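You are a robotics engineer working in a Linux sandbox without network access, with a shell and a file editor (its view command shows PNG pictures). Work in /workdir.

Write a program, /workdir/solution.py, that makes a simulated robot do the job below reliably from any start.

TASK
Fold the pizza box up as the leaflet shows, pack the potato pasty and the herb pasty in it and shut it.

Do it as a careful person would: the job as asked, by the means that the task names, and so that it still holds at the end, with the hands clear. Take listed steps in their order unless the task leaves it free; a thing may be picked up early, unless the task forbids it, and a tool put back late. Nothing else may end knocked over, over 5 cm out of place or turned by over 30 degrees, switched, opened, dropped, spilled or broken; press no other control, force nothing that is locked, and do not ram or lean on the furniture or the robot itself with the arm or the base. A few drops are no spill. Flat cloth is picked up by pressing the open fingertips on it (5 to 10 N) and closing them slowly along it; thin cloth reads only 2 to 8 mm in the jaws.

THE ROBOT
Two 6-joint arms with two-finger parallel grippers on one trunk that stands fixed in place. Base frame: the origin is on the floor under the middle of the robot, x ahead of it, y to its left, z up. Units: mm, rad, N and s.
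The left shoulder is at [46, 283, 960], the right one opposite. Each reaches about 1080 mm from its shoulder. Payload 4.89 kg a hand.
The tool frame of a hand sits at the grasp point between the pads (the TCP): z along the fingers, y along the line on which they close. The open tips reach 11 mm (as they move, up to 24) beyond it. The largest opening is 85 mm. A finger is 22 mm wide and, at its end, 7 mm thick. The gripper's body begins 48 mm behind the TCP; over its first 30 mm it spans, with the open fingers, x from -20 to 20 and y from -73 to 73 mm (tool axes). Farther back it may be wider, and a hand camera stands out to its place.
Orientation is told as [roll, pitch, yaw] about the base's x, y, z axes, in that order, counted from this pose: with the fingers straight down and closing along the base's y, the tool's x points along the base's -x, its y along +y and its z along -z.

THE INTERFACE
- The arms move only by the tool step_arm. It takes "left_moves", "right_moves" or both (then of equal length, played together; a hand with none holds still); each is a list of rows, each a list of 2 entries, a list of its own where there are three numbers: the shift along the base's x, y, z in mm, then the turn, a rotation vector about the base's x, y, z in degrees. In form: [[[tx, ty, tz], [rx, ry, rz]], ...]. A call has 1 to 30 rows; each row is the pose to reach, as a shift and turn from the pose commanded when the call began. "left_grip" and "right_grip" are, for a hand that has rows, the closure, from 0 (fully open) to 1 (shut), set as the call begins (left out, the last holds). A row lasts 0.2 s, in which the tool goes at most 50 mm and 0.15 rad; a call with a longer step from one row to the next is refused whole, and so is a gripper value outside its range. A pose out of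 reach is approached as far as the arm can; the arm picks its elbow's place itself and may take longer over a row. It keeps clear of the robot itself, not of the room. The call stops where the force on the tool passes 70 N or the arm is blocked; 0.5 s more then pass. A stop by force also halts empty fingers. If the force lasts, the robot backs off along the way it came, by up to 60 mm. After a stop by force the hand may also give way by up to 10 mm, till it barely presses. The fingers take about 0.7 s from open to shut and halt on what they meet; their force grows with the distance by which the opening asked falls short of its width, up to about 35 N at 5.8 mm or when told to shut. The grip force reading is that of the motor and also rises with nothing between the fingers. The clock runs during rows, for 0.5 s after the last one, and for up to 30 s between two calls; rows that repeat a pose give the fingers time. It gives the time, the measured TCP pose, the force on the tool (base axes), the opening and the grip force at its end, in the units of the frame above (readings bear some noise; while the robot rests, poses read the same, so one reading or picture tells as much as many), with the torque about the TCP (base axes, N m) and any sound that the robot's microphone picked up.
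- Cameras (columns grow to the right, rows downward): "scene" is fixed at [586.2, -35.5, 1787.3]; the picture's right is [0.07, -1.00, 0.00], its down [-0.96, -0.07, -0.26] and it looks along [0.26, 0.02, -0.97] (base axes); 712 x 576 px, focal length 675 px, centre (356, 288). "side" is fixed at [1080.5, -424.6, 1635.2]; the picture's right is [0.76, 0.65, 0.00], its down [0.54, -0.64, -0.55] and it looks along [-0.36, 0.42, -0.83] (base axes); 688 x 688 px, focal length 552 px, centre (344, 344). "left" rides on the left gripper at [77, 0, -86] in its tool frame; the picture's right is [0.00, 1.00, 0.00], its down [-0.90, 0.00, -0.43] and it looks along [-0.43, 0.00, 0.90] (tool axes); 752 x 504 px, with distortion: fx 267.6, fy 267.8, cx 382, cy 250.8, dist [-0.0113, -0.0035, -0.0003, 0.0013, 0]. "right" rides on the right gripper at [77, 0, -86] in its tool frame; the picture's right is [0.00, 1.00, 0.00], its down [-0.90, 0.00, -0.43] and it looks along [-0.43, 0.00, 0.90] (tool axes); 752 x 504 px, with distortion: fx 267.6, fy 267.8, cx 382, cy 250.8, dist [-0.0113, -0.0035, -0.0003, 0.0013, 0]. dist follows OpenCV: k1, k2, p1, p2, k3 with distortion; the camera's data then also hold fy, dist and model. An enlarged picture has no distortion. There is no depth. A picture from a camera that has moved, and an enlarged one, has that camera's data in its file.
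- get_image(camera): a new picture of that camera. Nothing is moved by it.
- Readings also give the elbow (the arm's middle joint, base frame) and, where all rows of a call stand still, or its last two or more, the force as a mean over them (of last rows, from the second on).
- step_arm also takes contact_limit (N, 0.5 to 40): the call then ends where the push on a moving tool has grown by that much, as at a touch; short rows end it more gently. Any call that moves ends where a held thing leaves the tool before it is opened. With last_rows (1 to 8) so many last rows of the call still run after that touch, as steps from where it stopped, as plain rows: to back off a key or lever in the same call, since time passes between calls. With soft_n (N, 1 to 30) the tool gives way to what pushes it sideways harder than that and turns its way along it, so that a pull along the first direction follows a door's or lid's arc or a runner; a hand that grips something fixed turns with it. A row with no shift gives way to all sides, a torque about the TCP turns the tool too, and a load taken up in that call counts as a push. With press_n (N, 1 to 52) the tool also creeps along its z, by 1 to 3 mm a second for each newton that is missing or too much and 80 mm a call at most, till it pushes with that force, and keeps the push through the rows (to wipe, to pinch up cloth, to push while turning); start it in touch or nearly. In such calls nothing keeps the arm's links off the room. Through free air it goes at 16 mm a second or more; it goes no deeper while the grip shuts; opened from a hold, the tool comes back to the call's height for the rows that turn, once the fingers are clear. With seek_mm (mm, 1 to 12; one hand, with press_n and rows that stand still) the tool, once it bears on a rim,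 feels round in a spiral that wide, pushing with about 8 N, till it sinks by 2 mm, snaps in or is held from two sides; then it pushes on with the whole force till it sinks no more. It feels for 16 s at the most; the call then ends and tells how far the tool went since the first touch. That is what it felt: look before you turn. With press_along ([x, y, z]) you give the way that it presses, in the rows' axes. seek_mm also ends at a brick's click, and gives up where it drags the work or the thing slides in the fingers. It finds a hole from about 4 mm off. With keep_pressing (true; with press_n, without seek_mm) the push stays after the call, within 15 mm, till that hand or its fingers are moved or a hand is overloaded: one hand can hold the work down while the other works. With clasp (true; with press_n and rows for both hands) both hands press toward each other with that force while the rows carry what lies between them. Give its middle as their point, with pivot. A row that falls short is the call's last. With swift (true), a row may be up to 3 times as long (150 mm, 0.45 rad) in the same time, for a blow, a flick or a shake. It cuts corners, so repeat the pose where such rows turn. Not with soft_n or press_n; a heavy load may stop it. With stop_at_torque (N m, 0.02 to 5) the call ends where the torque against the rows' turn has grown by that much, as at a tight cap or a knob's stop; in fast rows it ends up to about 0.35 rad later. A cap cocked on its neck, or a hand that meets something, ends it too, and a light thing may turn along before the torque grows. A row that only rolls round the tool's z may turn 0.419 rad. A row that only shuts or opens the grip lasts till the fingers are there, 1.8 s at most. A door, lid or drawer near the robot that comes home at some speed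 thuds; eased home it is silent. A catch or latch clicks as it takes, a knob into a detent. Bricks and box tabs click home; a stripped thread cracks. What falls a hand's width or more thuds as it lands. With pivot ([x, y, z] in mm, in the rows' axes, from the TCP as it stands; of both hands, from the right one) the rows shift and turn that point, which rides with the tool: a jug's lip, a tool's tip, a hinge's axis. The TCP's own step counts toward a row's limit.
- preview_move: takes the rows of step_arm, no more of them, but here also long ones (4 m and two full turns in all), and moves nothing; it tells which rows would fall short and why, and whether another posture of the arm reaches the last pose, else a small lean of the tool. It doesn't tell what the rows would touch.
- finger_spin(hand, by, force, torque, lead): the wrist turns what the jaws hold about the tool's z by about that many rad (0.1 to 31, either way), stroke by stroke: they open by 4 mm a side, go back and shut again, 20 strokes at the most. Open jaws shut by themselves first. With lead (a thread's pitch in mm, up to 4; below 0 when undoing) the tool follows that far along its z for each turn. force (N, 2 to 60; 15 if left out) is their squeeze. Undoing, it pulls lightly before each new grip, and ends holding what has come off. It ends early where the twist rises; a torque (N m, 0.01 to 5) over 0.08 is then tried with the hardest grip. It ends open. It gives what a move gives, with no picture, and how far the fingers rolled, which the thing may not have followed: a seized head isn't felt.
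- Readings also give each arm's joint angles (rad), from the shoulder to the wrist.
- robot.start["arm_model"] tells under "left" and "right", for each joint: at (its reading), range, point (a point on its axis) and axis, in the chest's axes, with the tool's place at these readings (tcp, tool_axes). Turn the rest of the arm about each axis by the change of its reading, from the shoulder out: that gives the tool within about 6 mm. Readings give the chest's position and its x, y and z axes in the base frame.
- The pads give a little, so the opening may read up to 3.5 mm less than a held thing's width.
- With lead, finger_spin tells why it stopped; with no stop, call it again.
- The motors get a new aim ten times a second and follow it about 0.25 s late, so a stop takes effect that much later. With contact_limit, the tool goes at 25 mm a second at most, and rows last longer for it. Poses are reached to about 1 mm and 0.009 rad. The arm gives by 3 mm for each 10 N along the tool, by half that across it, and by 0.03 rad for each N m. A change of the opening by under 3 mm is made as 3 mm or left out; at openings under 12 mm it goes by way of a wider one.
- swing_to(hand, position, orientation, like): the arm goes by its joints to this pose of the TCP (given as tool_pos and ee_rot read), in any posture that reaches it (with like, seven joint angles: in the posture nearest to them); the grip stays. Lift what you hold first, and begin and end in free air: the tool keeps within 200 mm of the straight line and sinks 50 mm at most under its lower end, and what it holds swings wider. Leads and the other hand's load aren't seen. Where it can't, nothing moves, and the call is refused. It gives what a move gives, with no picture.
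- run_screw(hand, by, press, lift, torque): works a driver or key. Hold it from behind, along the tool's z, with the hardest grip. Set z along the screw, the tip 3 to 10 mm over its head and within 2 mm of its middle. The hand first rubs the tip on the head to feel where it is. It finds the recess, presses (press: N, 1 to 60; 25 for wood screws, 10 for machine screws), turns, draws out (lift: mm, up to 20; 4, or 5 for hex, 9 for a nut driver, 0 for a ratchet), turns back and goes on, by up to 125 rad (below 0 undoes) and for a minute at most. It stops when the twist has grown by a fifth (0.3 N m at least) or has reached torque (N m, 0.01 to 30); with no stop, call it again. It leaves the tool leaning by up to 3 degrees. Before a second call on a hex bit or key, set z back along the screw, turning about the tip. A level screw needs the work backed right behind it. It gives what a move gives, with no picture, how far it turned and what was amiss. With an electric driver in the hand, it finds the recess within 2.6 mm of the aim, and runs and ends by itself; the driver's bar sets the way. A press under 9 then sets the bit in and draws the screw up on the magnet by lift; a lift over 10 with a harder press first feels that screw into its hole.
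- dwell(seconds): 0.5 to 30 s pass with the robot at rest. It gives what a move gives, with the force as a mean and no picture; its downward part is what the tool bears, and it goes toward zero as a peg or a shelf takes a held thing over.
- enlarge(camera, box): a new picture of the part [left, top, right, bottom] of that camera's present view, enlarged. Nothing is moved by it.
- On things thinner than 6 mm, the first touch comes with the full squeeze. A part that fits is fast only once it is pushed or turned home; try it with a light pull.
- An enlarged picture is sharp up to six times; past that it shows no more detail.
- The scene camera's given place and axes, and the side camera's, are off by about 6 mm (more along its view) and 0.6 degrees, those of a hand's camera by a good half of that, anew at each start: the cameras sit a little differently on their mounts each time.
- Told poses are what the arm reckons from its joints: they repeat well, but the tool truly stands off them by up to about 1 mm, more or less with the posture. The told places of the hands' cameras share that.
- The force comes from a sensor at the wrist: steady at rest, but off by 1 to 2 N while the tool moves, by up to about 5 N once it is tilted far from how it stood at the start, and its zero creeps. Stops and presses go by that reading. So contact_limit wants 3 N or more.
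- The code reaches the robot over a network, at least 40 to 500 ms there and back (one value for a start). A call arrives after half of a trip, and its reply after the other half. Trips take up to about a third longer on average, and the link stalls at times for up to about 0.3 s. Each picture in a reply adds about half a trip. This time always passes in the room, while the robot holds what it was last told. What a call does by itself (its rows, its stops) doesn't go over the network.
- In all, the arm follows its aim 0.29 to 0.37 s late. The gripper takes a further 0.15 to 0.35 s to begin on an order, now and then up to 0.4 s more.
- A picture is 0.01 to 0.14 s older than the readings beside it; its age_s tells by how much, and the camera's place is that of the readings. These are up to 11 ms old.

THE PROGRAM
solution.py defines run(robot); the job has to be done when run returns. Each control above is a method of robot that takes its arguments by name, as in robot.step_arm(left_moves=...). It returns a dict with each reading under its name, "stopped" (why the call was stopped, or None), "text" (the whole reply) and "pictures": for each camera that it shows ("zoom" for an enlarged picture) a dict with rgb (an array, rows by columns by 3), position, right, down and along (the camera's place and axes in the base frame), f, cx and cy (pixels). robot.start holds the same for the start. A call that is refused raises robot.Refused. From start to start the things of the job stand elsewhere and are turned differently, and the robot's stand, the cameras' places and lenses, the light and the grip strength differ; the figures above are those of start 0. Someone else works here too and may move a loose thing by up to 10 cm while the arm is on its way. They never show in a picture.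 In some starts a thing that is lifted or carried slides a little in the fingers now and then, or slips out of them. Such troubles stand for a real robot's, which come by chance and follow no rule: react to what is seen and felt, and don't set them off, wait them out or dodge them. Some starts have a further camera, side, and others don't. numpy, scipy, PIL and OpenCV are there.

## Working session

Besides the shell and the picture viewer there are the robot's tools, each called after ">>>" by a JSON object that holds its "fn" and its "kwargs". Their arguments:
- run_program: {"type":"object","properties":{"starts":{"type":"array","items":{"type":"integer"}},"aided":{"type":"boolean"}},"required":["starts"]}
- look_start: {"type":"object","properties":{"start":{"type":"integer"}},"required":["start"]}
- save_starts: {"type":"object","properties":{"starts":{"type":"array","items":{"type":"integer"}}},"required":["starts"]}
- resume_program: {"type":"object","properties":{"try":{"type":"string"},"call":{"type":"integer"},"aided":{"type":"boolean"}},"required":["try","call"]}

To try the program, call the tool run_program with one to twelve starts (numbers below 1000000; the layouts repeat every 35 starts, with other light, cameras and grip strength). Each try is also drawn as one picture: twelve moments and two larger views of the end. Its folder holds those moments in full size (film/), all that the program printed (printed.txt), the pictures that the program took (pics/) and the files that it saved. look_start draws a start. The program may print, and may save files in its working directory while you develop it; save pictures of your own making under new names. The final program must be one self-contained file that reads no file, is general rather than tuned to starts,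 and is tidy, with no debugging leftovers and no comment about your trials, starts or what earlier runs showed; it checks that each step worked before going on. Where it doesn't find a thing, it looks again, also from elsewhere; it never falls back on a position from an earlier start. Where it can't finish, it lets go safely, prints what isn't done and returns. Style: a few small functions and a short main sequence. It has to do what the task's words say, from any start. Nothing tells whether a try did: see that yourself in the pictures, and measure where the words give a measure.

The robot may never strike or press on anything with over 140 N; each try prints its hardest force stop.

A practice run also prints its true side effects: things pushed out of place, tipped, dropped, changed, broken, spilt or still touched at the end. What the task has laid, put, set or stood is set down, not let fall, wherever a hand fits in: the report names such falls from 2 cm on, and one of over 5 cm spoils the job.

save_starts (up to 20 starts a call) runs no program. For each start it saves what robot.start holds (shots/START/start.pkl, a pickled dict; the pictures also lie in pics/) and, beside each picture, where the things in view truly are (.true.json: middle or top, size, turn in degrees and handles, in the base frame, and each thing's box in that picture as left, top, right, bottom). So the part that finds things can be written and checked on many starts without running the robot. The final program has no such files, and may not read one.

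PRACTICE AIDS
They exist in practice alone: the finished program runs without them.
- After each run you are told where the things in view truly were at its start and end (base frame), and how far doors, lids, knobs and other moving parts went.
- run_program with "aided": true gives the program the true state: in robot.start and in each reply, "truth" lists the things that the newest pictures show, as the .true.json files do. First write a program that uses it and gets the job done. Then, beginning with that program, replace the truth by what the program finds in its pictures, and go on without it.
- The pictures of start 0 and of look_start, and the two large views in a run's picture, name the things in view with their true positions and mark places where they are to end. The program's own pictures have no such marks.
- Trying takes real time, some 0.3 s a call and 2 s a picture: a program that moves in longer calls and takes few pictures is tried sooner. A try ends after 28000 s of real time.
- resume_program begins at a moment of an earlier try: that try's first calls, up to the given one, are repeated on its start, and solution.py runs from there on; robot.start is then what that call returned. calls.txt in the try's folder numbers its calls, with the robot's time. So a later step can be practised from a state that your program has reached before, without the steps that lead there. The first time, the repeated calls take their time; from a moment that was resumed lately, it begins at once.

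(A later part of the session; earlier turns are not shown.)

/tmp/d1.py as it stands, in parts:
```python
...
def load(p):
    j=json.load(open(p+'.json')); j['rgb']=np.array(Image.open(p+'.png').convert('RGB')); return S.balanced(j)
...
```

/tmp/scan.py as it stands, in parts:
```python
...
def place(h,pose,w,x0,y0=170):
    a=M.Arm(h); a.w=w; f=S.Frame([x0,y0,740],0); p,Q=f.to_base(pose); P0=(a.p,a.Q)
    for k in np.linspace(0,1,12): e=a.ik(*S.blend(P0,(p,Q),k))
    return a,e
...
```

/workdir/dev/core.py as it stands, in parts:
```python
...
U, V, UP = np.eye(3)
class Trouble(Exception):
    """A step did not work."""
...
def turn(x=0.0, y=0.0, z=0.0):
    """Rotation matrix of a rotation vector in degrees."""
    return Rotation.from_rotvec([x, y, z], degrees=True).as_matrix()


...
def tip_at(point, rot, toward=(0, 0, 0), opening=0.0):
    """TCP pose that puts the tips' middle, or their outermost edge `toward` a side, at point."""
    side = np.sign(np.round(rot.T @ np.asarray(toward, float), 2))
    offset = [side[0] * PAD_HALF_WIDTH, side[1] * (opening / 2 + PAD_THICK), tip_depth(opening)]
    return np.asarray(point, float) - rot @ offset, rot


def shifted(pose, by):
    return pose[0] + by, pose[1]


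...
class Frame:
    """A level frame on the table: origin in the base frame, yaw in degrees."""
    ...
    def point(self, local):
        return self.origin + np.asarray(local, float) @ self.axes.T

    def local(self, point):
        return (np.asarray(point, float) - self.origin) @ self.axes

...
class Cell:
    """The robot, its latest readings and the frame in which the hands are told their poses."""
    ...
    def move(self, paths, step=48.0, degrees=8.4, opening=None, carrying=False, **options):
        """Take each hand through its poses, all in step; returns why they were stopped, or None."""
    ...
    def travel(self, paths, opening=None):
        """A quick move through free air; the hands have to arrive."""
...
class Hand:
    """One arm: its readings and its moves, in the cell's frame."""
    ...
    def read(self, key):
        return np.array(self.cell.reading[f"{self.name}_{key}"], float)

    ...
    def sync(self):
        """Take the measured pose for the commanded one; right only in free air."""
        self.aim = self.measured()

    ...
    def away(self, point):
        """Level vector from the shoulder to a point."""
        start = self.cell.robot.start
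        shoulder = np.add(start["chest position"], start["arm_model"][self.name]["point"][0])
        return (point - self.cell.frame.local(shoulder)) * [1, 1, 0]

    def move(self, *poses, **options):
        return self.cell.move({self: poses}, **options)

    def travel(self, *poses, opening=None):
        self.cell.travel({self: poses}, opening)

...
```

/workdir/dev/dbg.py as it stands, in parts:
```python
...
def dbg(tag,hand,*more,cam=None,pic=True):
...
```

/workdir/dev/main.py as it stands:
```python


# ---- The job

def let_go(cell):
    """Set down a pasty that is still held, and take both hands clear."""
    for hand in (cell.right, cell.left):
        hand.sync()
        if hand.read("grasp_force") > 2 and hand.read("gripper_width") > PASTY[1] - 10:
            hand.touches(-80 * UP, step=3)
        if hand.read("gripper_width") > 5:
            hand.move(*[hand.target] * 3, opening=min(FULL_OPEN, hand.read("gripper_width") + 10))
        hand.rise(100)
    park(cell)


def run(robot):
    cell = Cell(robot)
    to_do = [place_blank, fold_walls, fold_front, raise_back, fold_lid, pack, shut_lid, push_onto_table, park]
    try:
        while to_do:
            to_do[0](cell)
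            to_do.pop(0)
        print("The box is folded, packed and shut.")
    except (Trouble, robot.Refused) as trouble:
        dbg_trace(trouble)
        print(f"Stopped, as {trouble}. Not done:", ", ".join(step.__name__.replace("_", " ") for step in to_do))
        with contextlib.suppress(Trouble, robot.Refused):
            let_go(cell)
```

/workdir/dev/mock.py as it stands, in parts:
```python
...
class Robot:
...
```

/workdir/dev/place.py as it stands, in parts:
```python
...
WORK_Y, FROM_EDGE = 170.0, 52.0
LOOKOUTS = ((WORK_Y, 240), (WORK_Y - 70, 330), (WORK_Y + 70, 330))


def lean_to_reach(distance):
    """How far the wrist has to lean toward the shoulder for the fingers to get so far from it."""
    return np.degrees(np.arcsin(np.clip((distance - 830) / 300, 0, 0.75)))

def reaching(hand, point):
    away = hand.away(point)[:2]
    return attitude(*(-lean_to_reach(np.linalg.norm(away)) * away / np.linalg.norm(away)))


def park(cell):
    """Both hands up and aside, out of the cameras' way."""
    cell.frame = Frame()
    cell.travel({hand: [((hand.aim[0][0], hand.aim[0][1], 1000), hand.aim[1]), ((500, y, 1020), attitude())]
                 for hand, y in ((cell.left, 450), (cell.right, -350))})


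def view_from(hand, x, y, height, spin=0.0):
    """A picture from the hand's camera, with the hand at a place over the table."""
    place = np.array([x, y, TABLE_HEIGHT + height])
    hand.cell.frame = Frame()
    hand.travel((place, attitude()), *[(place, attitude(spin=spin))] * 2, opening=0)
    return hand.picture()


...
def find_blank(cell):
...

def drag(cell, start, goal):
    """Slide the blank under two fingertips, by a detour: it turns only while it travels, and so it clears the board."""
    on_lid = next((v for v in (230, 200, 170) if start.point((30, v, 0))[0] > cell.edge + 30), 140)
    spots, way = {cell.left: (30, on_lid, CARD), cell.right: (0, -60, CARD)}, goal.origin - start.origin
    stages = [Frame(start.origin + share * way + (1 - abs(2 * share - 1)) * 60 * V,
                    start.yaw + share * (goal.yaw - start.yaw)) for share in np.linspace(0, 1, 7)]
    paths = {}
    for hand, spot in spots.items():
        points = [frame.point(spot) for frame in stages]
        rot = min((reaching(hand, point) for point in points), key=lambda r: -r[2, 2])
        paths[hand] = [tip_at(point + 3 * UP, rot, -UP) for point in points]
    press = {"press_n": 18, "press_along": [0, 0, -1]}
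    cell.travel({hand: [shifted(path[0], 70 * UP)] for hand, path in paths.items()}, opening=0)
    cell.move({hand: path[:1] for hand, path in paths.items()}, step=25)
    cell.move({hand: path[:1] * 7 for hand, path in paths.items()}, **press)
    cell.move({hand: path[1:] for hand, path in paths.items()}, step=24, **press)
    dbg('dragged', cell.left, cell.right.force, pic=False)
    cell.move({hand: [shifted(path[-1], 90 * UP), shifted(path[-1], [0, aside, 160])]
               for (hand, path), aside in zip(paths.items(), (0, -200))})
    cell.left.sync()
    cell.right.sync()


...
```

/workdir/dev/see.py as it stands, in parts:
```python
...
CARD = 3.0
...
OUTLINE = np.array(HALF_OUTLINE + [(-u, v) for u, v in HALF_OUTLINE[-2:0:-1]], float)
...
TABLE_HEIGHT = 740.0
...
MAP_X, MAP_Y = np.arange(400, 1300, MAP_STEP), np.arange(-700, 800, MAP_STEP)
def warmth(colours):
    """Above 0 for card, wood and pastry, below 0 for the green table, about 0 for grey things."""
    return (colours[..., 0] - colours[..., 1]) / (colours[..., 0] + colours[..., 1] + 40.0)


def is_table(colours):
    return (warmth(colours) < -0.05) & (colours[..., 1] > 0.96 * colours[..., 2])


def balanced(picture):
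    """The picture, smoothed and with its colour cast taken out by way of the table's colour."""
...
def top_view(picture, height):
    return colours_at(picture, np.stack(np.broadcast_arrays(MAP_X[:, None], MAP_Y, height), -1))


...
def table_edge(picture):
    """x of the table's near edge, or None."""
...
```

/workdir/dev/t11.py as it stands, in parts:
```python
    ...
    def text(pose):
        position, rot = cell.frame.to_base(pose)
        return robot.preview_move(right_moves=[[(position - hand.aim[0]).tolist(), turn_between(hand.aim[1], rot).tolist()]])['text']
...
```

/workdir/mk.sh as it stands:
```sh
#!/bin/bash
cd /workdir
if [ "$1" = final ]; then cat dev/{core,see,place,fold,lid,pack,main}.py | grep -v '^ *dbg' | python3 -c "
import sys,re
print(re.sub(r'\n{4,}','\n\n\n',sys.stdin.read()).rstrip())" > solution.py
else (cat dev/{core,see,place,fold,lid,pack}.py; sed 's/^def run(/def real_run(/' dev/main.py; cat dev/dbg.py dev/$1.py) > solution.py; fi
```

```bash
cd /workdir
cat runs/057_start34/calls.txt; ls runs/057_start34/pics runs/057_start34/film; cat dev/mock.py
```

```text
1 1.9 s step_arm
2 2.1 s get_image
3 5.6 s step_arm
4 5.7 s get_image
5 9.1 s step_arm
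6 9.3 s get_image
7 11.8 s step_arm
8 11.9 s get_image
9 15.3 s step_arm
10 16.7 s step_arm
11 18.1 s step_arm
12 21.3 s step_arm
runs/057_start34/film:
00_0s.png
01_0s.png
02_2s.png
03_2s.png
04_9s.png
05_9s.png
06_15s.png
07_15s.png
08_21s.png
09_21s.png
10_21s.png
11_21s.png

runs/057_start34/pics:
000_left.json
000_left.png
000_right.json
000_right.png
000_scene.json
000_scene.png
000_side.json
000_side.png
002_scene.json
002_scene.png
004_left.json
004_left.png
007_left.json
007_left.png
009_left.json
009_left.png
"""kinematic mock: python3 dev/mock.py x0 y0 [x0 y0 ...]; calls solution.mock_run(robot, frame)"""
import sys,pickle,numpy as np,traceback,importlib.util
from scipy.spatial.transform import Rotation as Rot
from scipy.spatial import cKDTree
import os; DEPTH=int(os.environ.get('D',2))
R0=np.diag([-1.,1,-1]); ST=pickle.load(open('/workdir/shots/0/start.pkl','rb'))
def rod(a,t):
    K=np.array([[0,-a[2],a[1]],[a[2],0,-a[0]],[-a[1],a[0],0]]); return np.eye(3)+np.sin(t)*K+(1-np.cos(t))*K@K
class Arm:
    def __init__(s,h):
        m=ST['arm_model'][h]; k=[0,1,3,4,5,6]
        s.q0=np.array(m['at'])[k]; s.P=np.array(m['point'])[k]+[0,0,960]; s.A=np.array(m['axis'])[k]; s.A/=np.linalg.norm(s.A,axis=1)[:,None]
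        s.rng=np.array(m['range'])[k]; s.t=np.array(m['tcp'])+[0,0,960]; s.R=Rot.from_matrix(np.array(m['tool_axes']).T).as_matrix(); s.q=s.q0.copy(); s.w=85.
        s.p,s.Q,_,_=s.fk(s.q)
    def fk(s,q):
        R=np.eye(3); t=np.zeros(3); P=[];A=[]
        for i in range(6):
            P.append(R@s.P[i]+t); A.append(R@s.A[i]); r=rod(s.A[i],q[i]-s.q0[i]); t=t+R@(s.P[i]-r@s.P[i]); R=R@r
        return R@s.t+t,R@s.R,np.array(P),np.array(A)
    def ik(s,p,Q):
        q=s.q.copy()
        for _ in range(40):
            t,R,P,A=s.fk(q); e=np.r_[(p-t)/300,Rot.from_matrix(Q@R.T).as_rotvec()]
            if np.abs(e).max()<1e-4: break
            J=np.vstack([np.cross(A,t-P).T/300,A.T]); d=np.linalg.solve(J.T@J+1e-4*np.eye(6),J.T@e); q=np.clip(q+d*min(1,.3/np.abs(d).max()),s.rng[:,0],s.rng[:,1])
        s.q=q; s.p,s.Q=p,Q; return np.abs(e).max()*300
    def spheres(s):
        t,R,P,A=s.fk(s.q); h=s.w/2; d=24.2-57+np.sqrt(57.2**2-(h-5.5)**2); L=[]
        for g in(1,-1):
            for x in(-7,0,7):
                for z in(4,12): L.append((x,g*(h+3.7),d-z,4))
                for z in(24,34): L.append((x,g*(h+7),d-z,7))
            for k in(0,.5,1):
                for x in(-8,8): L.append((x,g*((h+24)*(1-k)+(55+h/6)*k),(d-52)*(1-k)+(-66-h/2)*k,9))
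        L+=[(0,0,-68,20),(0,0,-105,38),(0,0,-140,40),(0,0,-180,42),(0,0,-215,45),(0,0,-255,48),(80,10,-97,20),(80,-10,-97,20),(55,0,-110,14)]
        L=np.array(L,float); S=[np.c_[L[:,:3]@R.T+t,L[:,3]]]
        w2=P[4]; w1=P[3]; ax=A[3]*np.sign(A[3]@(w1-w2))
        for a,b,r in((P[5],w2,45),(w2-A[4]*45,w2+A[4]*45,45),(w2,w1+ax*15,45),(w1,P[2]+ax*((w1-P[2])@ax),42)):
            S.append(np.array([[*(a+(b-a)*k),r] for k in np.linspace(0,1,int(np.linalg.norm(b-a)/25)+2)]))
        return np.vstack(S)
class Robot:
    class Refused(Exception): pass
    def __init__(s): s.a={h:Arm(h) for h in('left','right')}; s.t=0; s.log={}; s.start=s.reply()
    def reply(s,stopped=None):
        r={'t':s.t,'stopped':stopped,'text':'','pictures':{},'arm_model':ST['arm_model'],'chest position':[0,0,960.],'chest axes':np.eye(3).tolist()}
        for h,a in s.a.items():
            r.update({h+'_tool_pos':a.p,h+'_ee_rot':Rot.from_matrix(a.Q@R0.T).as_euler('xyz'),h+"_wrist_force":np.random.randn(3)*30,h+'_gripper_width':a.w,h+'_grasp_force':0,h+'_joint angles':np.insert(a.q,2,0)})
        return r
    def dwell(s,seconds): s.t+=seconds; return s.reply()
    def get_image(s,camera): return s.reply()
    def step_arm(s,**k):
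        st=[f for f in traceback.extract_stack() if f.filename.endswith('solution.py')]
        st=[f for f in st if f.name not in('move','travel','shift','feel','rise','pin','<module>')][:DEPTH]
        key=' '.join(str(f.lineno) for f in st)+' '+((st[-1].line or '')[:50] if st else '')
        g=s.log.setdefault(key,dict(err=0,elbow=9,lim=9,gap=999,low=999,w2=9,t=0)); t0=s.t; stop=None
        hs=[h for h in s.a if h+'_moves' in k]; base={h:(s.a[h].p,s.a[h].Q) for h in hs}; n=len(k[hs[0]+'_moves']); assert n<=30
        if 'contact_limit' in k: n=max(1,n//2); stop='stopped'
        for i in range(n):
            for h in hs:
                a=s.a[h]
                if h+'_grip' in k: a.w=85*(1-k[h+'_grip'])
                d,r=k[h+'_moves'][i]; p=base[h][0]+d; Q=Rot.from_rotvec(r,degrees=True).as_matrix()@base[h][1]; f=3 if k.get('swift') else 1
                assert np.linalg.norm(p-a.p)<=50*f and Rot.from_matrix(Q@a.Q.T).magnitude()<=.15*f
                g['err']=max(g['err'],a.ik(p,Q),100*(a.q[2]>2.74)*a.q[2]); g['elbow']=min(g['elbow'],a.q[2]); g['w2']=min(g['w2'],abs(np.sin(a.q[4])))
                g['lim']=min(g['lim'],np.minimum(a.q-a.rng[:,0],a.rng[:,1]-a.q)[[0,1,3,4,5]].min())
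            A,B=s.a['left'].spheres(),s.a['right'].spheres()
            g['gap']=min(g['gap'],(np.linalg.norm(A[:,None,:3]-B[None,:,:3],axis=2)-A[:,None,3]-B[None,:,3]).min())
            for h in hs: S=(A if h=='left' else B)[24+12:]; g['low']=min(g['low'],(S[:,2]-S[:,3]).min()-740)
            s.t+=.2
        s.t+=.8; g['t']+=s.t-t0; return s.reply(stop)
if __name__=='__main__':
    sp=importlib.util.spec_from_file_location('solution','/workdir/solution.py'); S=importlib.util.module_from_spec(sp); sp.loader.exec_module(S)
    S.dbg=lambda *a,**k:None; S.check=lambda *a,**k:None
    v=list(map(float,sys.argv[1:])); logs=[]
    for x,y in zip(v[::2],v[1::2]):
        r=Robot(); S.true_frame=lambda c:S.Frame([x,y,740],0); S.mock_run(r); logs.append(r.log)
    for k in logs[0]:
        print(f"{k[:60]:60}",' | '.join((f"ERR{g['err']:.0f} " if g['err']>.5 else '')+f"el{g['elbow']:.2f} lim{g['lim']:.1f} s{g['w2']:.1f} gap{g['gap']:.0f} low{g['low']:.0f}" for g in (l[k] for l in logs)),f"{logs[0][k]['t']:.0f}s")
```

View /workdir/runs/057_start34/film.png

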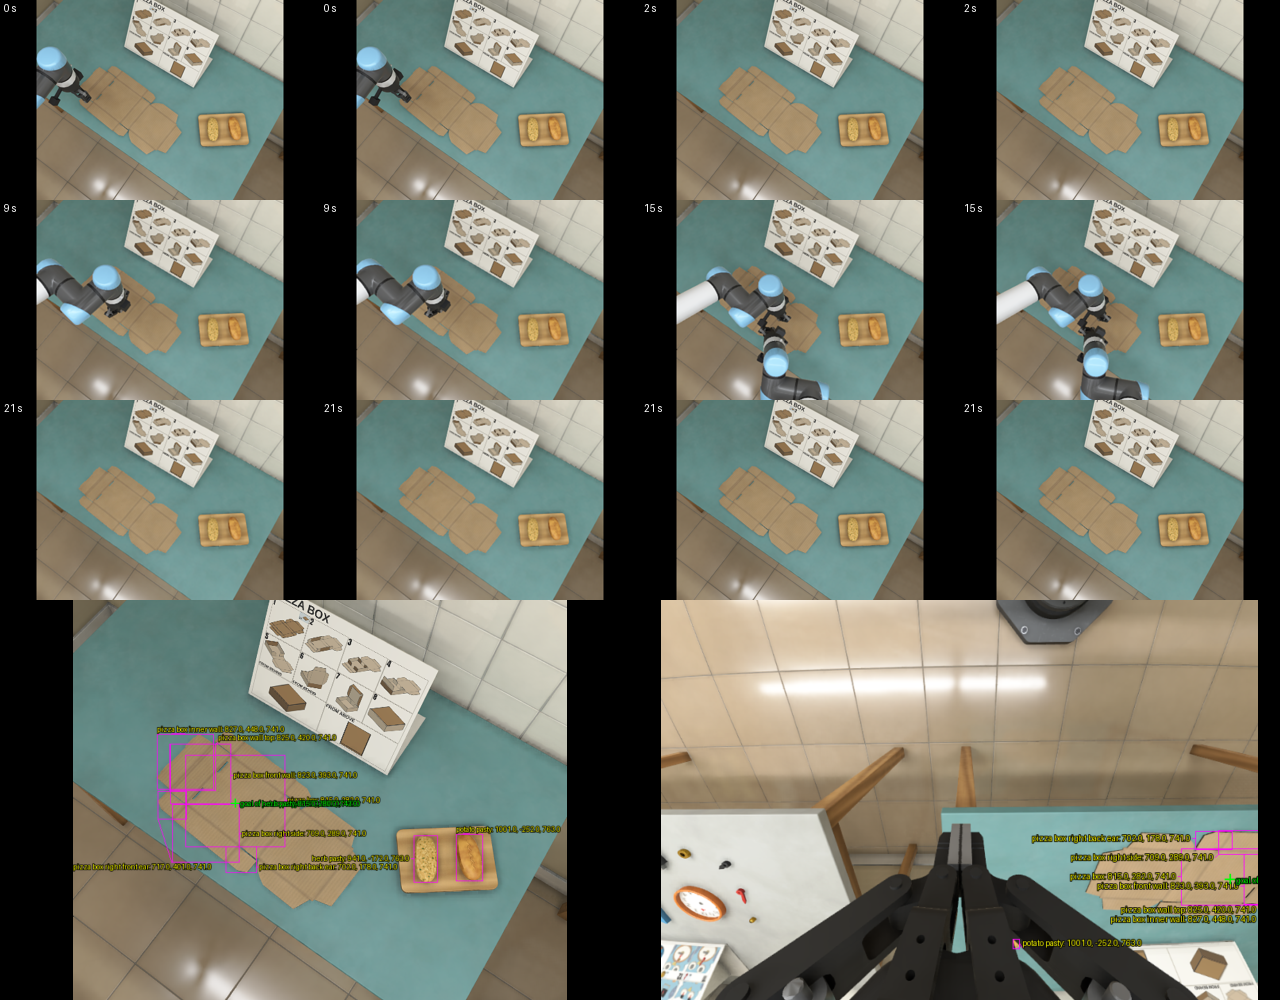

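```bash
cd /workdir && cat /tmp/d1.py; grep -h " blank " runs/037_start15/printed.txt runs/037_start12/printed.txt runs/039_start16/printed.txt runs/039_start8/printed.txt runs/039_start50/printed.txt | cut -c1-170; ./mk.sh full; cat > /tmp/room.py <<'E'
import sys,glob,json; sys.path.insert(0,'/workdir'); sys.path.insert(0,'/tmp')
import numpy as np, solution as S
from d1 import load
from PIL import Image, ImageDraw
from scipy import ndimage
best={}
for d in sorted(glob.glob('/workdir/runs/0[345]*_start*')):
    s=int(d.split('start')[-1]); f=d+'/pics/002_scene'
    if glob.glob(f+'.png') and int(d.split('/')[-1][:3]) in (35,37,39,40,46,55,56,57): best[s%35]=f
W=Image.new('RGB',(7*270,5*180))
for k in sorted(best):
    p=load(best[k]); p=p if p['rgb'].dtype==np.float32 else S.balanced(p)
    v=S.top_view(p,740); e=S.table_edge(p)
    t=ndimage.binary_opening(S.is_table(v),iterations=2)
    r=int((e+25-400)/2); ys=S.MAP_Y[t[r:r+30].any(0)]
    white=ndimage.binary_opening((v.min(-1)>0.72*v.max(-1))&(np.abs(S.warmth(v))<0.035)&(v.sum(-1)>np.median(v[t].sum(-1))*1.25),iterations=3)
    white[:r+60]=False; white[:,S.MAP_Y<-50]=False; white[:,S.MAP_Y>min(600,ys.max()-30)]=False
    w=np.argwhere(white); near=w[w[:,0].argmin()] if len(w) else (0,0)
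    print(k,f'edge {e:.0f} y {ys.min():.0f}..{ys.max():.0f} leaflet +{S.MAP_X[near[0]]-e:.0f} at y {S.MAP_Y[near[1]]:.0f}')
    im=Image.fromarray(np.clip(v[::-1,::-1],0,255).astype(np.uint8)).resize((270,162)); dr=ImageDraw.Draw(im)
    cx,cy=(800-290)*.18,(1300-e-75)*.18; R=275*.18
    dr.ellipse([cx-R,cy-R,cx+R,cy+R],outline=(255,0,0)); dr.text((2,2),str(k),fill=(255,255,0)); W.paste(im,(k%7*270,k//7*180))
W.save('/tmp/room.png')
E
python3 /tmp/room.py; ./mk.sh final
```

```text
import sys,json,numpy as np,cv2
sys.path.insert(0,'/workdir'); import solution as S
from PIL import Image
def load(p):
    j=json.load(open(p+'.json')); j['rgb']=np.array(Image.open(p+'.png').convert('RGB')); return S.balanced(j)
if __name__=='__main__':
    out=[]
    for n in ('319_right','324_right','316_scene','298_right'):
        pic=load('/workdir/runs/040_start5/pics/'+n)
        rough=S.Frame((807,-164,763),45) if n[0]=='3' else S.Frame((935,-233,763),87)
        grid=S.level_grid((84,54),1.0); col=S.colours_at(pic,rough.point(grid))
        y=S.ndimage.gaussian_filter(S.yellowness(col),1.5); r=np.linalg.norm(grid/(S.PASTY/2),axis=-1)
        print(n,np.quantile(y[r<.8],[.05,.5]).round(3),np.quantile(y[np.abs(r-1.45)<.15],[.3,.6,.75,.85,.95]).round(3),S.find_pasties(pic,763))
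        out.append(np.vstack([col.clip(0,255),np.dstack([((y-.35)*600).clip(0,255)]*3)]))
    Image.fromarray(np.hstack(out).astype(np.uint8)).resize((109*8,169*4)).save('/tmp/m.png')
12s blank [828.2 240.4 740. ] 50.5 mount [  1.3   0.9 -10.9  -0.3  -0.4  -0.2] len 793.3333333333334 edge 631.2 true ([828.0, 238.0, 741.0], 50.0)
28s blank [730.9 173.8 740. ] 17.2 mount [-0.   0.  -0.1  0.   0.   0. ] len 775.0 edge None true ([730.0, 171.0, 741.0], 17.0)
42s blank [692.3 170.2 740. ] 5.0 mount [-0.   0.  -0.1 -0.   0.   0. ] len 790.0 edge None true ([691.0, 168.0, 742.0], 5.0)
55s blank [683.6 171.9 740. ] 1.4 mount [-0.   0.  -0.1 -0.   0.   0. ] len 795.0 edge None true ([682.0, 169.0, 742.0], 1.0)
323s blank [684.5 102.1 740. ] 0.7 mount [-0.  0. -0. -0. -0. -0.] len 290.0 edge None true ([683.0, 111.0, 784.0], 1.0)
13s blank [851.7 188.  740. ] 17.3 mount [0.4 1.5 2.9 0.1 0.4 0.2] len 960.0 edge 680.7 true ([852.0, 187.0, 741.0], 17.0)
29s blank [749.8 169.4 740. ] 4.7 mount [ 0.   0.1 -0.1 -0.   0.   0. ] len 825.0 edge None true ([750.0, 169.0, 742.0], 5.0)
44s blank [734.3 171.  740. ] 1.5 mount [ 0.   0.  -0.1 -0.   0.   0. ] len 800.0 edge None true ([734.0, 171.0, 742.0], 1.0)
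60s blank [731.6 172.6 740. ] 0.5 mount [ 0.   0.  -0.1 -0.   0.   0. ] len 795.0 edge None true ([731.0, 172.0, 742.0], 0.0)
361s blank [730.6 100.6 740. ] -0.2 mount [-0.  0. -0. -0. -0. -0.] len 295.0 edge None true ([730.0, 113.0, 785.0], 0.0)
14s blank [841.8 188.2 740. ] 34.7 mount [-1.7 -5.  -5.4 -0.5 -0.4 -0.1] len 1055.0 edge 580.6 true ([843.0, 187.0, 741.0], 35.0)
33s blank [661.8 165.9 740. ] 8.8 mount [-0.   0.  -0.1 -0.   0.   0. ] len 850.0 edge None true ([662.0, 165.0, 742.0], 9.0)
49s blank [636.2 170.6 740. ] 2.4 mount [-0.   0.1 -0.1 -0.   0.   0. ] len 790.0 edge None true ([636.0, 170.0, 742.0], 2.0)
64s blank [632.9 171.8 740. ] 0.8 mount [-0.   0.1 -0.1 -0.   0.   0. ] len 795.0 edge None true ([633.0, 171.0, 742.0], 1.0)
362s blank [633.4  99.2 740. ] 0.3 mount [-0.  0. -0. -0. -0. -0.] len 325.0 edge None true ([633.0, 111.0, 785.0], 0.0)
14s blank [768.8 -16.5 740. ] -29.0 mount [ 1.9 -1.6  2.8  0.2 -0.3 -0.2] len 938.3333333333334 edge 628.9 true ([769.0, -17.0, 741.0], -29.0)
33s blank [690.3 158.8 740. ] -6.5 mount [ 0. -0.  0.  0. -0. -0.] len 850.0 edge None true ([691.0, 159.0, 742.0], -7.0)
49s blank [678.8 172.3 740. ] -1.6 mount [ 0. -0.  0.  0.  0.  0.] len 790.0 edge None true ([680.0, 172.0, 742.0], -2.0)
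362s blank [678.9  98.9 740. ] -1.7 mount [-0.  0. -0. -0. -0. -0.] len 305.0 edge None true ([679.0, 111.0, 784.0], -2.0)
12s blank [827.3 239.4 740. ] 50.2 mount [-2.7 -0.8 -0.   0.1 -0.2 -0. ] len 828.3333333333334 edge 630.5 true ([828.0, 238.0, 741.0], 50.0)
26s blank [708.4 171.3 740. ] 13.0 mount [-0.   0.1 -0.1 -0.   0.   0. ] len 800.0 edge None true ([709.0, 169.0, 742.0], 13.0)
38s blank [686.7 171.2 740. ] 3.7 mount [-0.   0.1 -0.2 -0.   0.   0. ] len 795.0 edge None true ([687.0, 169.0, 742.0], 4.0)
50s blank [681.6 171.6 740. ] 0.9 mount [-0.   0.1 -0.2 -0.   0.   0. ] len 795.0 edge None true ([682.0, 169.0, 742.0], 1.0)
294s blank [680.8 100.7 740. ] 0.4 mount [ 0.  0. -0. -0. -0. -0.] len 320.0 edge None true ([682.0, 110.0, 783.0], 1.0)
0 edge 585 y -414..698 leaflet +429 at y 430
1 edge 562 y -466..674 leaflet +408 at y 354
2 edge 629 y -392..798 leaflet +327 at y 600
3 edge 623 y -396..648 leaflet +365 at y 598
4 edge 577 y -436..636 leaflet +459 at y 62
5 edge 580 y -468..604 leaflet +390 at y -46
6 edge 627 y -436..556 leaflet +375 at y 402
7 edge 571 y -450..594 leaflet +391 at y 36
8 edge 635 y -514..606 leaflet +373 at y 424
9 edge 558 y -464..434 leaflet +378 at y -50
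10 edge 628 y -356..698 leaflet +360 at y 414
11 edge 577 y -450..582 leaflet +387 at y 494
12 edge 677 y -424..632 leaflet +435 at y 396
13 edge 593 y -436..798 leaflet +361 at y 510
14 edge 579 y -550..452 leaflet +365 at y 242
15 edge 631 y -246..798 leaflet +445 at y 218
16 edge 587 y -342..798 leaflet +499 at y 148
17 edge 586 y -402..798 leaflet +468 at y 36
18 edge 677 y -338..780 leaflet +403 at y 178
19 edge 576 y -346..748 leaflet +410 at y 578
20 edge 564 y -252..798 leaflet +398 at y 130
21 edge 581 y -452..732 leaflet +439 at y 6
22 edge 641 y -400..672 leaflet +419 at y -20
23 edge 679 y -340..764 leaflet +417 at y 214
24 edge 577 y -446..596 leaflet +371 at y 334
25 edge 677 y -368..608 leaflet +363 at y 50
26 edge 583 y -490..666 leaflet +381 at y 294
27 edge 620 y -396..684 leaflet +372 at y 572
28 edge 640 y -366..672 leaflet +364 at y 484
29 edge 636 y -342..650 leaflet +382 at y 462
30 edge 578 y -488..542 leaflet +410 at y 400
31 edge 574 y -236..796 leaflet +-174 at y -700
32 edge 677 y -354..798 leaflet +409 at y 154
33 edge 574 y -436..698 leaflet +456 at y 38
34 edge 637 y -372..722 leaflet +443 at y 238
```

View /tmp/room.png

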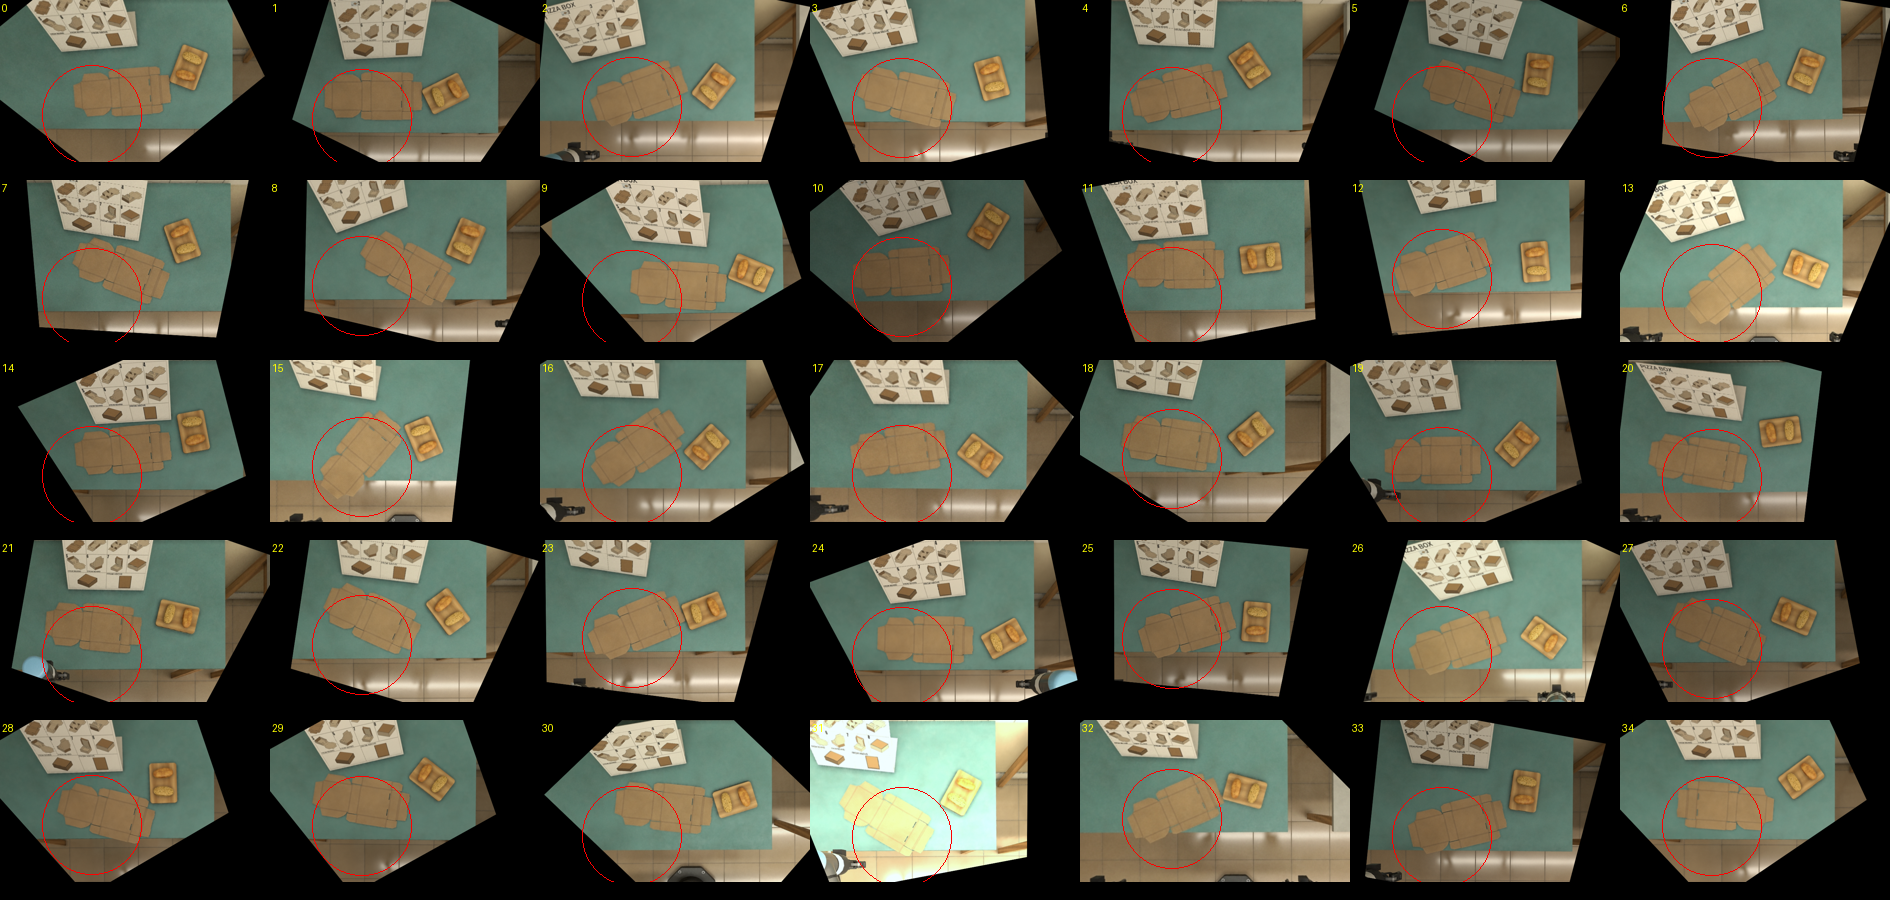

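```bash
cd /workdir && python3 - <<'E'
p='dev/place.py'; s=open(p).read()
a=s.index('def drag(cell, start, goal):')
s=s[:a]+'''def finger_tracks(cell, stages, spots):
    """The ways of two spots that stay on the table and in reach, the left hand's well left of the right hand's."""
    tracks = [np.array([frame.point((u, v, CARD)) for frame in stages]) for u, v in spots]
    lefts, rights = ([track for track in tracks if track[:, 0].min() > cell.edge + 30
                      and np.linalg.norm(hand.away(track), axis=1).max() < FARTHEST]
                     for hand in (cell.left, cell.right))
    pairs = [((left - right)[:, 1].min(), left, right) for left in lefts for right in rights]
    apart, left, right = max(pairs, key=lambda pair: pair[0], default=(0, None, None))
    if apart < 110:
        raise Trouble("the hands have no room on the flat box")
    return {cell.left: left, cell.right: right}


def drag(cell, stages, spots):
    """Slide the blank through some poses under two fingertips."""
    paths = {}
    for hand, track in finger_tracks(cell, stages, spots).items():
        rot = min((reaching(hand, point) for point in track), key=lambda r: -r[2, 2])
        paths[hand] = [tip_at(point + 3 * UP, rot, -UP) for point in track]
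    press = {"press_n": 18, "press_along": [0, 0, -1]}
    cell.travel({hand: [shifted(path[0], 70 * UP)] for hand, path in paths.items()}, opening=0)
    cell.move({hand: path[:1] for hand, path in paths.items()}, step=25)
    cell.move({hand: path[:1] * 7 for hand, path in paths.items()}, **press)
    cell.move({hand: path[1:] for hand, path in paths.items()}, step=24, **press)
    dbg('dragged', cell.left, cell.right.force, pic=False)
    cell.move({hand: [shifted(path[-1], 90 * UP), shifted(path[-1], [0, aside, 160])]
               for (hand, path), aside in zip(paths.items(), (0, -200))})
    cell.left.sync()
    cell.right.sync()


def turn_round(cell, start):
    """Swing a blank that lies far askew part of the way round, about its middle and clear of board and leaflet."""
    pivot = np.array([cell.edge + 80, TURN_Y, TABLE_HEIGHT])
    yaws = start.yaw - np.sign(start.yaw) * np.linspace(0, 50, 7)
    drag(cell, [start] + [Frame(pivot - turn(z=yaw) @ MIDDLE, yaw) for yaw in yaws], RIM_SPOTS)


def slide_to(cell, start, goal):
    """Slide the blank by a detour: held so it turns only while it travels, and so it clears the board."""
    way = goal.origin - start.origin
    drag(cell, [Frame(start.origin + share * way + (1 - abs(2 * share - 1)) * 60 * V,
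                      start.yaw + share * (goal.yaw - start.yaw)) for share in np.linspace(0, 1, 7)], INNER_SPOTS)


def place_blank(cell):
    """Bring the blank to the table's edge, square to it and between the arms."""
    park(cell)
    blank, ends = survey(cell), [(0, -190, 0), (0, 280, 0)]
    goal = Frame((cell.edge + FROM_EDGE, WORK_Y, TABLE_HEIGHT))
    for _ in range(14):
        if abs(blank.yaw) > 55:
            turn_round(cell, blank)
        else:
            slide_to(cell, blank, Frame(goal.origin - 5 * U))
        blank = find_blank(cell)
        misses = blank.point(ends) - goal.point(ends)
        if np.all(np.abs(misses[:, :2] + [2, 0]) < [[7, 20], [12, 20]]):
            cell.frame = blank
            return
    raise Trouble("the flat box would not slide to the table's edge")

'''
s=s.replace('''LOOKOUTS = ((WORK_Y, 240), (WORK_Y - 70, 330), (WORK_Y + 70, 330))
''','''LOOKOUTS = ((WORK_Y, 240), (WORK_Y - 70, 330), (WORK_Y + 70, 330))
MIDDLE, TURN_Y, FARTHEST = 73.0 * V, 280.0, 1050.0
# Where fingertips may press: on lid and floor, or on the small outer panels, which turn with less slip.
INNER_SPOTS = [(30, 230), (30, 200), (30, 170), (30, 140), (0, -60), (30, 0), (60, 30)]
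RIM_SPOTS = [(side * u, v) for side in (1, -1) for u, v in ((106, -112), (106, -45), (106, 45), (106, 111), (97, 230))]
''')
open(p,'w').write(s)
E
./mk.sh full; cat > /tmp/mturn.py <<'E'
import sys; sys.path.insert(0,'/workdir/dev'); sys.path.insert(0,'/workdir')
import numpy as np, mock, solution as S, importlib
mock.DEPTH=4
S.dbg=lambda *a,**k:None
def trial(edge,mid,yaw,eff,show=False):
    r=mock.Robot(); cell=S.Cell(r); cell.edge=edge
    st={'b':S.Frame(np.array([*mid,740])-S.turn(z=yaw)@S.MIDDLE,yaw),'log':[],'far':0}
    S.Hand.picture=lambda h:None
    def survey(c): S.view_from(c.left,edge+100,170,240); return st['b']
    S.survey=survey; S.find_blank=survey
    ft=FT
    def tracks(c,stages,spots):
        t=ft(c,stages,spots); a,b=stages[0],stages[-1]
        y=a.yaw+eff*(b.yaw-a.yaw); st['b']=S.Frame(b.point(S.MIDDLE)-S.turn(z=y)@S.MIDDLE,y)
        st['far']=max([st['far']]+[f.point(np.c_[S.OUTLINE,0*S.OUTLINE[:,0]])[:,0].max()-edge for f in stages[1:]])
        st['log'].append(f"{a.yaw:.0f}:"+'/'.join(','.join(str(int(round(x))) for x in a.local(k[0])[:2]) for k in t.values())); return t
    S.finger_tracks=tracks
    try: S.place_blank(cell); res='ok'
    except S.Trouble as e: res=str(e)
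    L=r.log.values()
    print(edge,mid,yaw,eff,res,f"err{max(g['err'] for g in L):.0f} gap{min(g['gap'] for g in L):.0f} low{min(g['low'] for g in L):.0f} el{min(g['elbow'] for g in L):.2f} far{st['far']:.0f}",' '.join(st['log'][:4]))
FT=S.finger_tracks
if __name__=='__main__':
  for edge in (570,680):
    for yaw in (176,-178,150,-150,125,-125,100,-100,80,-80,60,-60,54,-54):
        trial(edge,(edge+(170 if abs(np.sin(np.radians(yaw)))<.6 else 100),220),yaw,0.85)
E
python3 /tmp/mturn.py
```

```text
570 (740, 220) 176 0.85 ok err0 gap81 low61 el0.73 far354 176:-106,-112/-106,111 134:106,-45/-106,45 91:106,111/-106,-45 48:30,140/0,-60
570 (740, 220) -178 0.85 ok err0 gap36 low41 el0.60 far354 -178:-106,-45/-97,230 -136:-106,45/106,111 -93:-97,230/106,111 -50:30,230/60,30
570 (740, 220) 150 0.85 the hands have no room on the flat box err0 gap90 low38 el0.59 far354 150:106,-112/-106,111 108:106,-45/-106,-112
570 (740, 220) -150 0.85 the hands have no room on the flat box err0 gap67 low77 el0.78 far353 -150:-106,45/97,230 -108:-106,111/106,111
570 (670, 220) 125 0.85 ok err0 gap109 low51 el0.67 far354 125:106,-112/-106,-45 82:106,111/-106,-112 40:30,170/0,-60 6:30,230/0,-60
570 (670, 220) -125 0.85 ok err0 gap57 low78 el0.80 far353 -125:-106,111/106,111 -82:-97,230/106,45 -40:30,230/30,0 -6:30,230/0,-60
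570 (670, 220) 100 0.85 the hands have no room on the flat box err0 gap110 low50 el0.67 far354 100:106,-45/-106,-112
570 (670, 220) -100 0.85 ok err0 gap64 low78 el0.81 far353 -100:-106,111/106,45 -58:97,230/106,-45 -15:30,230/0,-60 -2:30,230/0,-60
570 (670, 220) 80 0.85 ok err0 gap109 low77 el0.81 far354 80:106,111/-106,-112 38:30,170/0,-60 6:30,230/0,-60
570 (670, 220) -80 0.85 ok err0 gap57 low78 el0.80 far353 -80:-97,230/106,45 -38:30,230/30,0 -6:30,230/0,-60
570 (670, 220) 60 0.85 the hands have no room on the flat box err0 gap410 low288 el1.47 far0 
570 (670, 220) -60 0.85 ok err0 gap110 low78 el0.82 far341 -60:97,230/106,-45 -18:30,230/0,-60 -3:30,230/0,-60
570 (670, 220) 54 0.85 ok err0 gap97 low78 el0.81 far329 54:30,170/0,-60 8:30,230/0,-60
570 (670, 220) -54 0.85 ok err0 gap61 low78 el0.86 far325 -54:30,230/60,30 -8:30,230/30,0 -1:30,230/0,-60
680 (850, 220) 176 0.85 the hands have no room on the flat box err0 gap433 low288 el1.08 far0 
680 (850, 220) -178 0.85 the hands have no room on the flat box err0 gap433 low288 el1.08 far0 
680 (850, 220) 150 0.85 the hands have no room on the flat box err0 gap98 low39 el0.62 far354 150:106,-112/-106,111 108:106,45/-106,45
680 (850, 220) -150 0.85 the hands have no room on the flat box err0 gap75 low44 el0.65 far353 -150:-106,45/97,230 -108:-106,111/106,111
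680 (780, 220) 125 0.85 ok err0 gap115 low31 el0.56 far354 125:106,-45/-106,45 82:106,111/-106,-112 40:30,170/0,-60 6:30,230/0,-60
680 (780, 220) -125 0.85 ok err0 gap74 low58 el0.71 far353 -125:-106,111/106,111 -82:-97,230/106,45 -40:30,230/30,0 -6:30,230/0,-60
680 (780, 220) 100 0.85 the hands have no room on the flat box err0 gap116 low34 el0.57 far354 100:106,45/-106,-45
680 (780, 220) -100 0.85 ok err0 gap84 low65 el0.74 far353 -100:-106,111/106,45 -58:97,230/106,-45 -15:30,230/0,-60 -2:30,230/0,-60
680 (780, 220) 80 0.85 ok err0 gap116 low36 el0.60 far354 80:106,111/-106,-112 38:30,170/0,-60 6:30,230/0,-60
680 (780, 220) -80 0.85 ok err0 gap74 low56 el0.70 far353 -80:-97,230/106,45 -38:30,230/30,0 -6:30,230/0,-60
680 (780, 220) 60 0.85 the hands have no room on the flat box err0 gap433 low288 el1.08 far0 
680 (780, 220) -60 0.85 ok err0 gap112 low68 el0.75 far341 -60:97,230/106,-45 -18:30,230/0,-60 -3:30,230/0,-60
680 (780, 220) 54 0.85 ok err0 gap100 low53 el0.69 far329 54:30,170/0,-60 8:30,230/0,-60
680 (780, 220) -54 0.85 ok err0 gap76 low64 el0.74 far325 -54:30,230/60,30 -8:30,230/30,0 -1:30,230/0,-60
```

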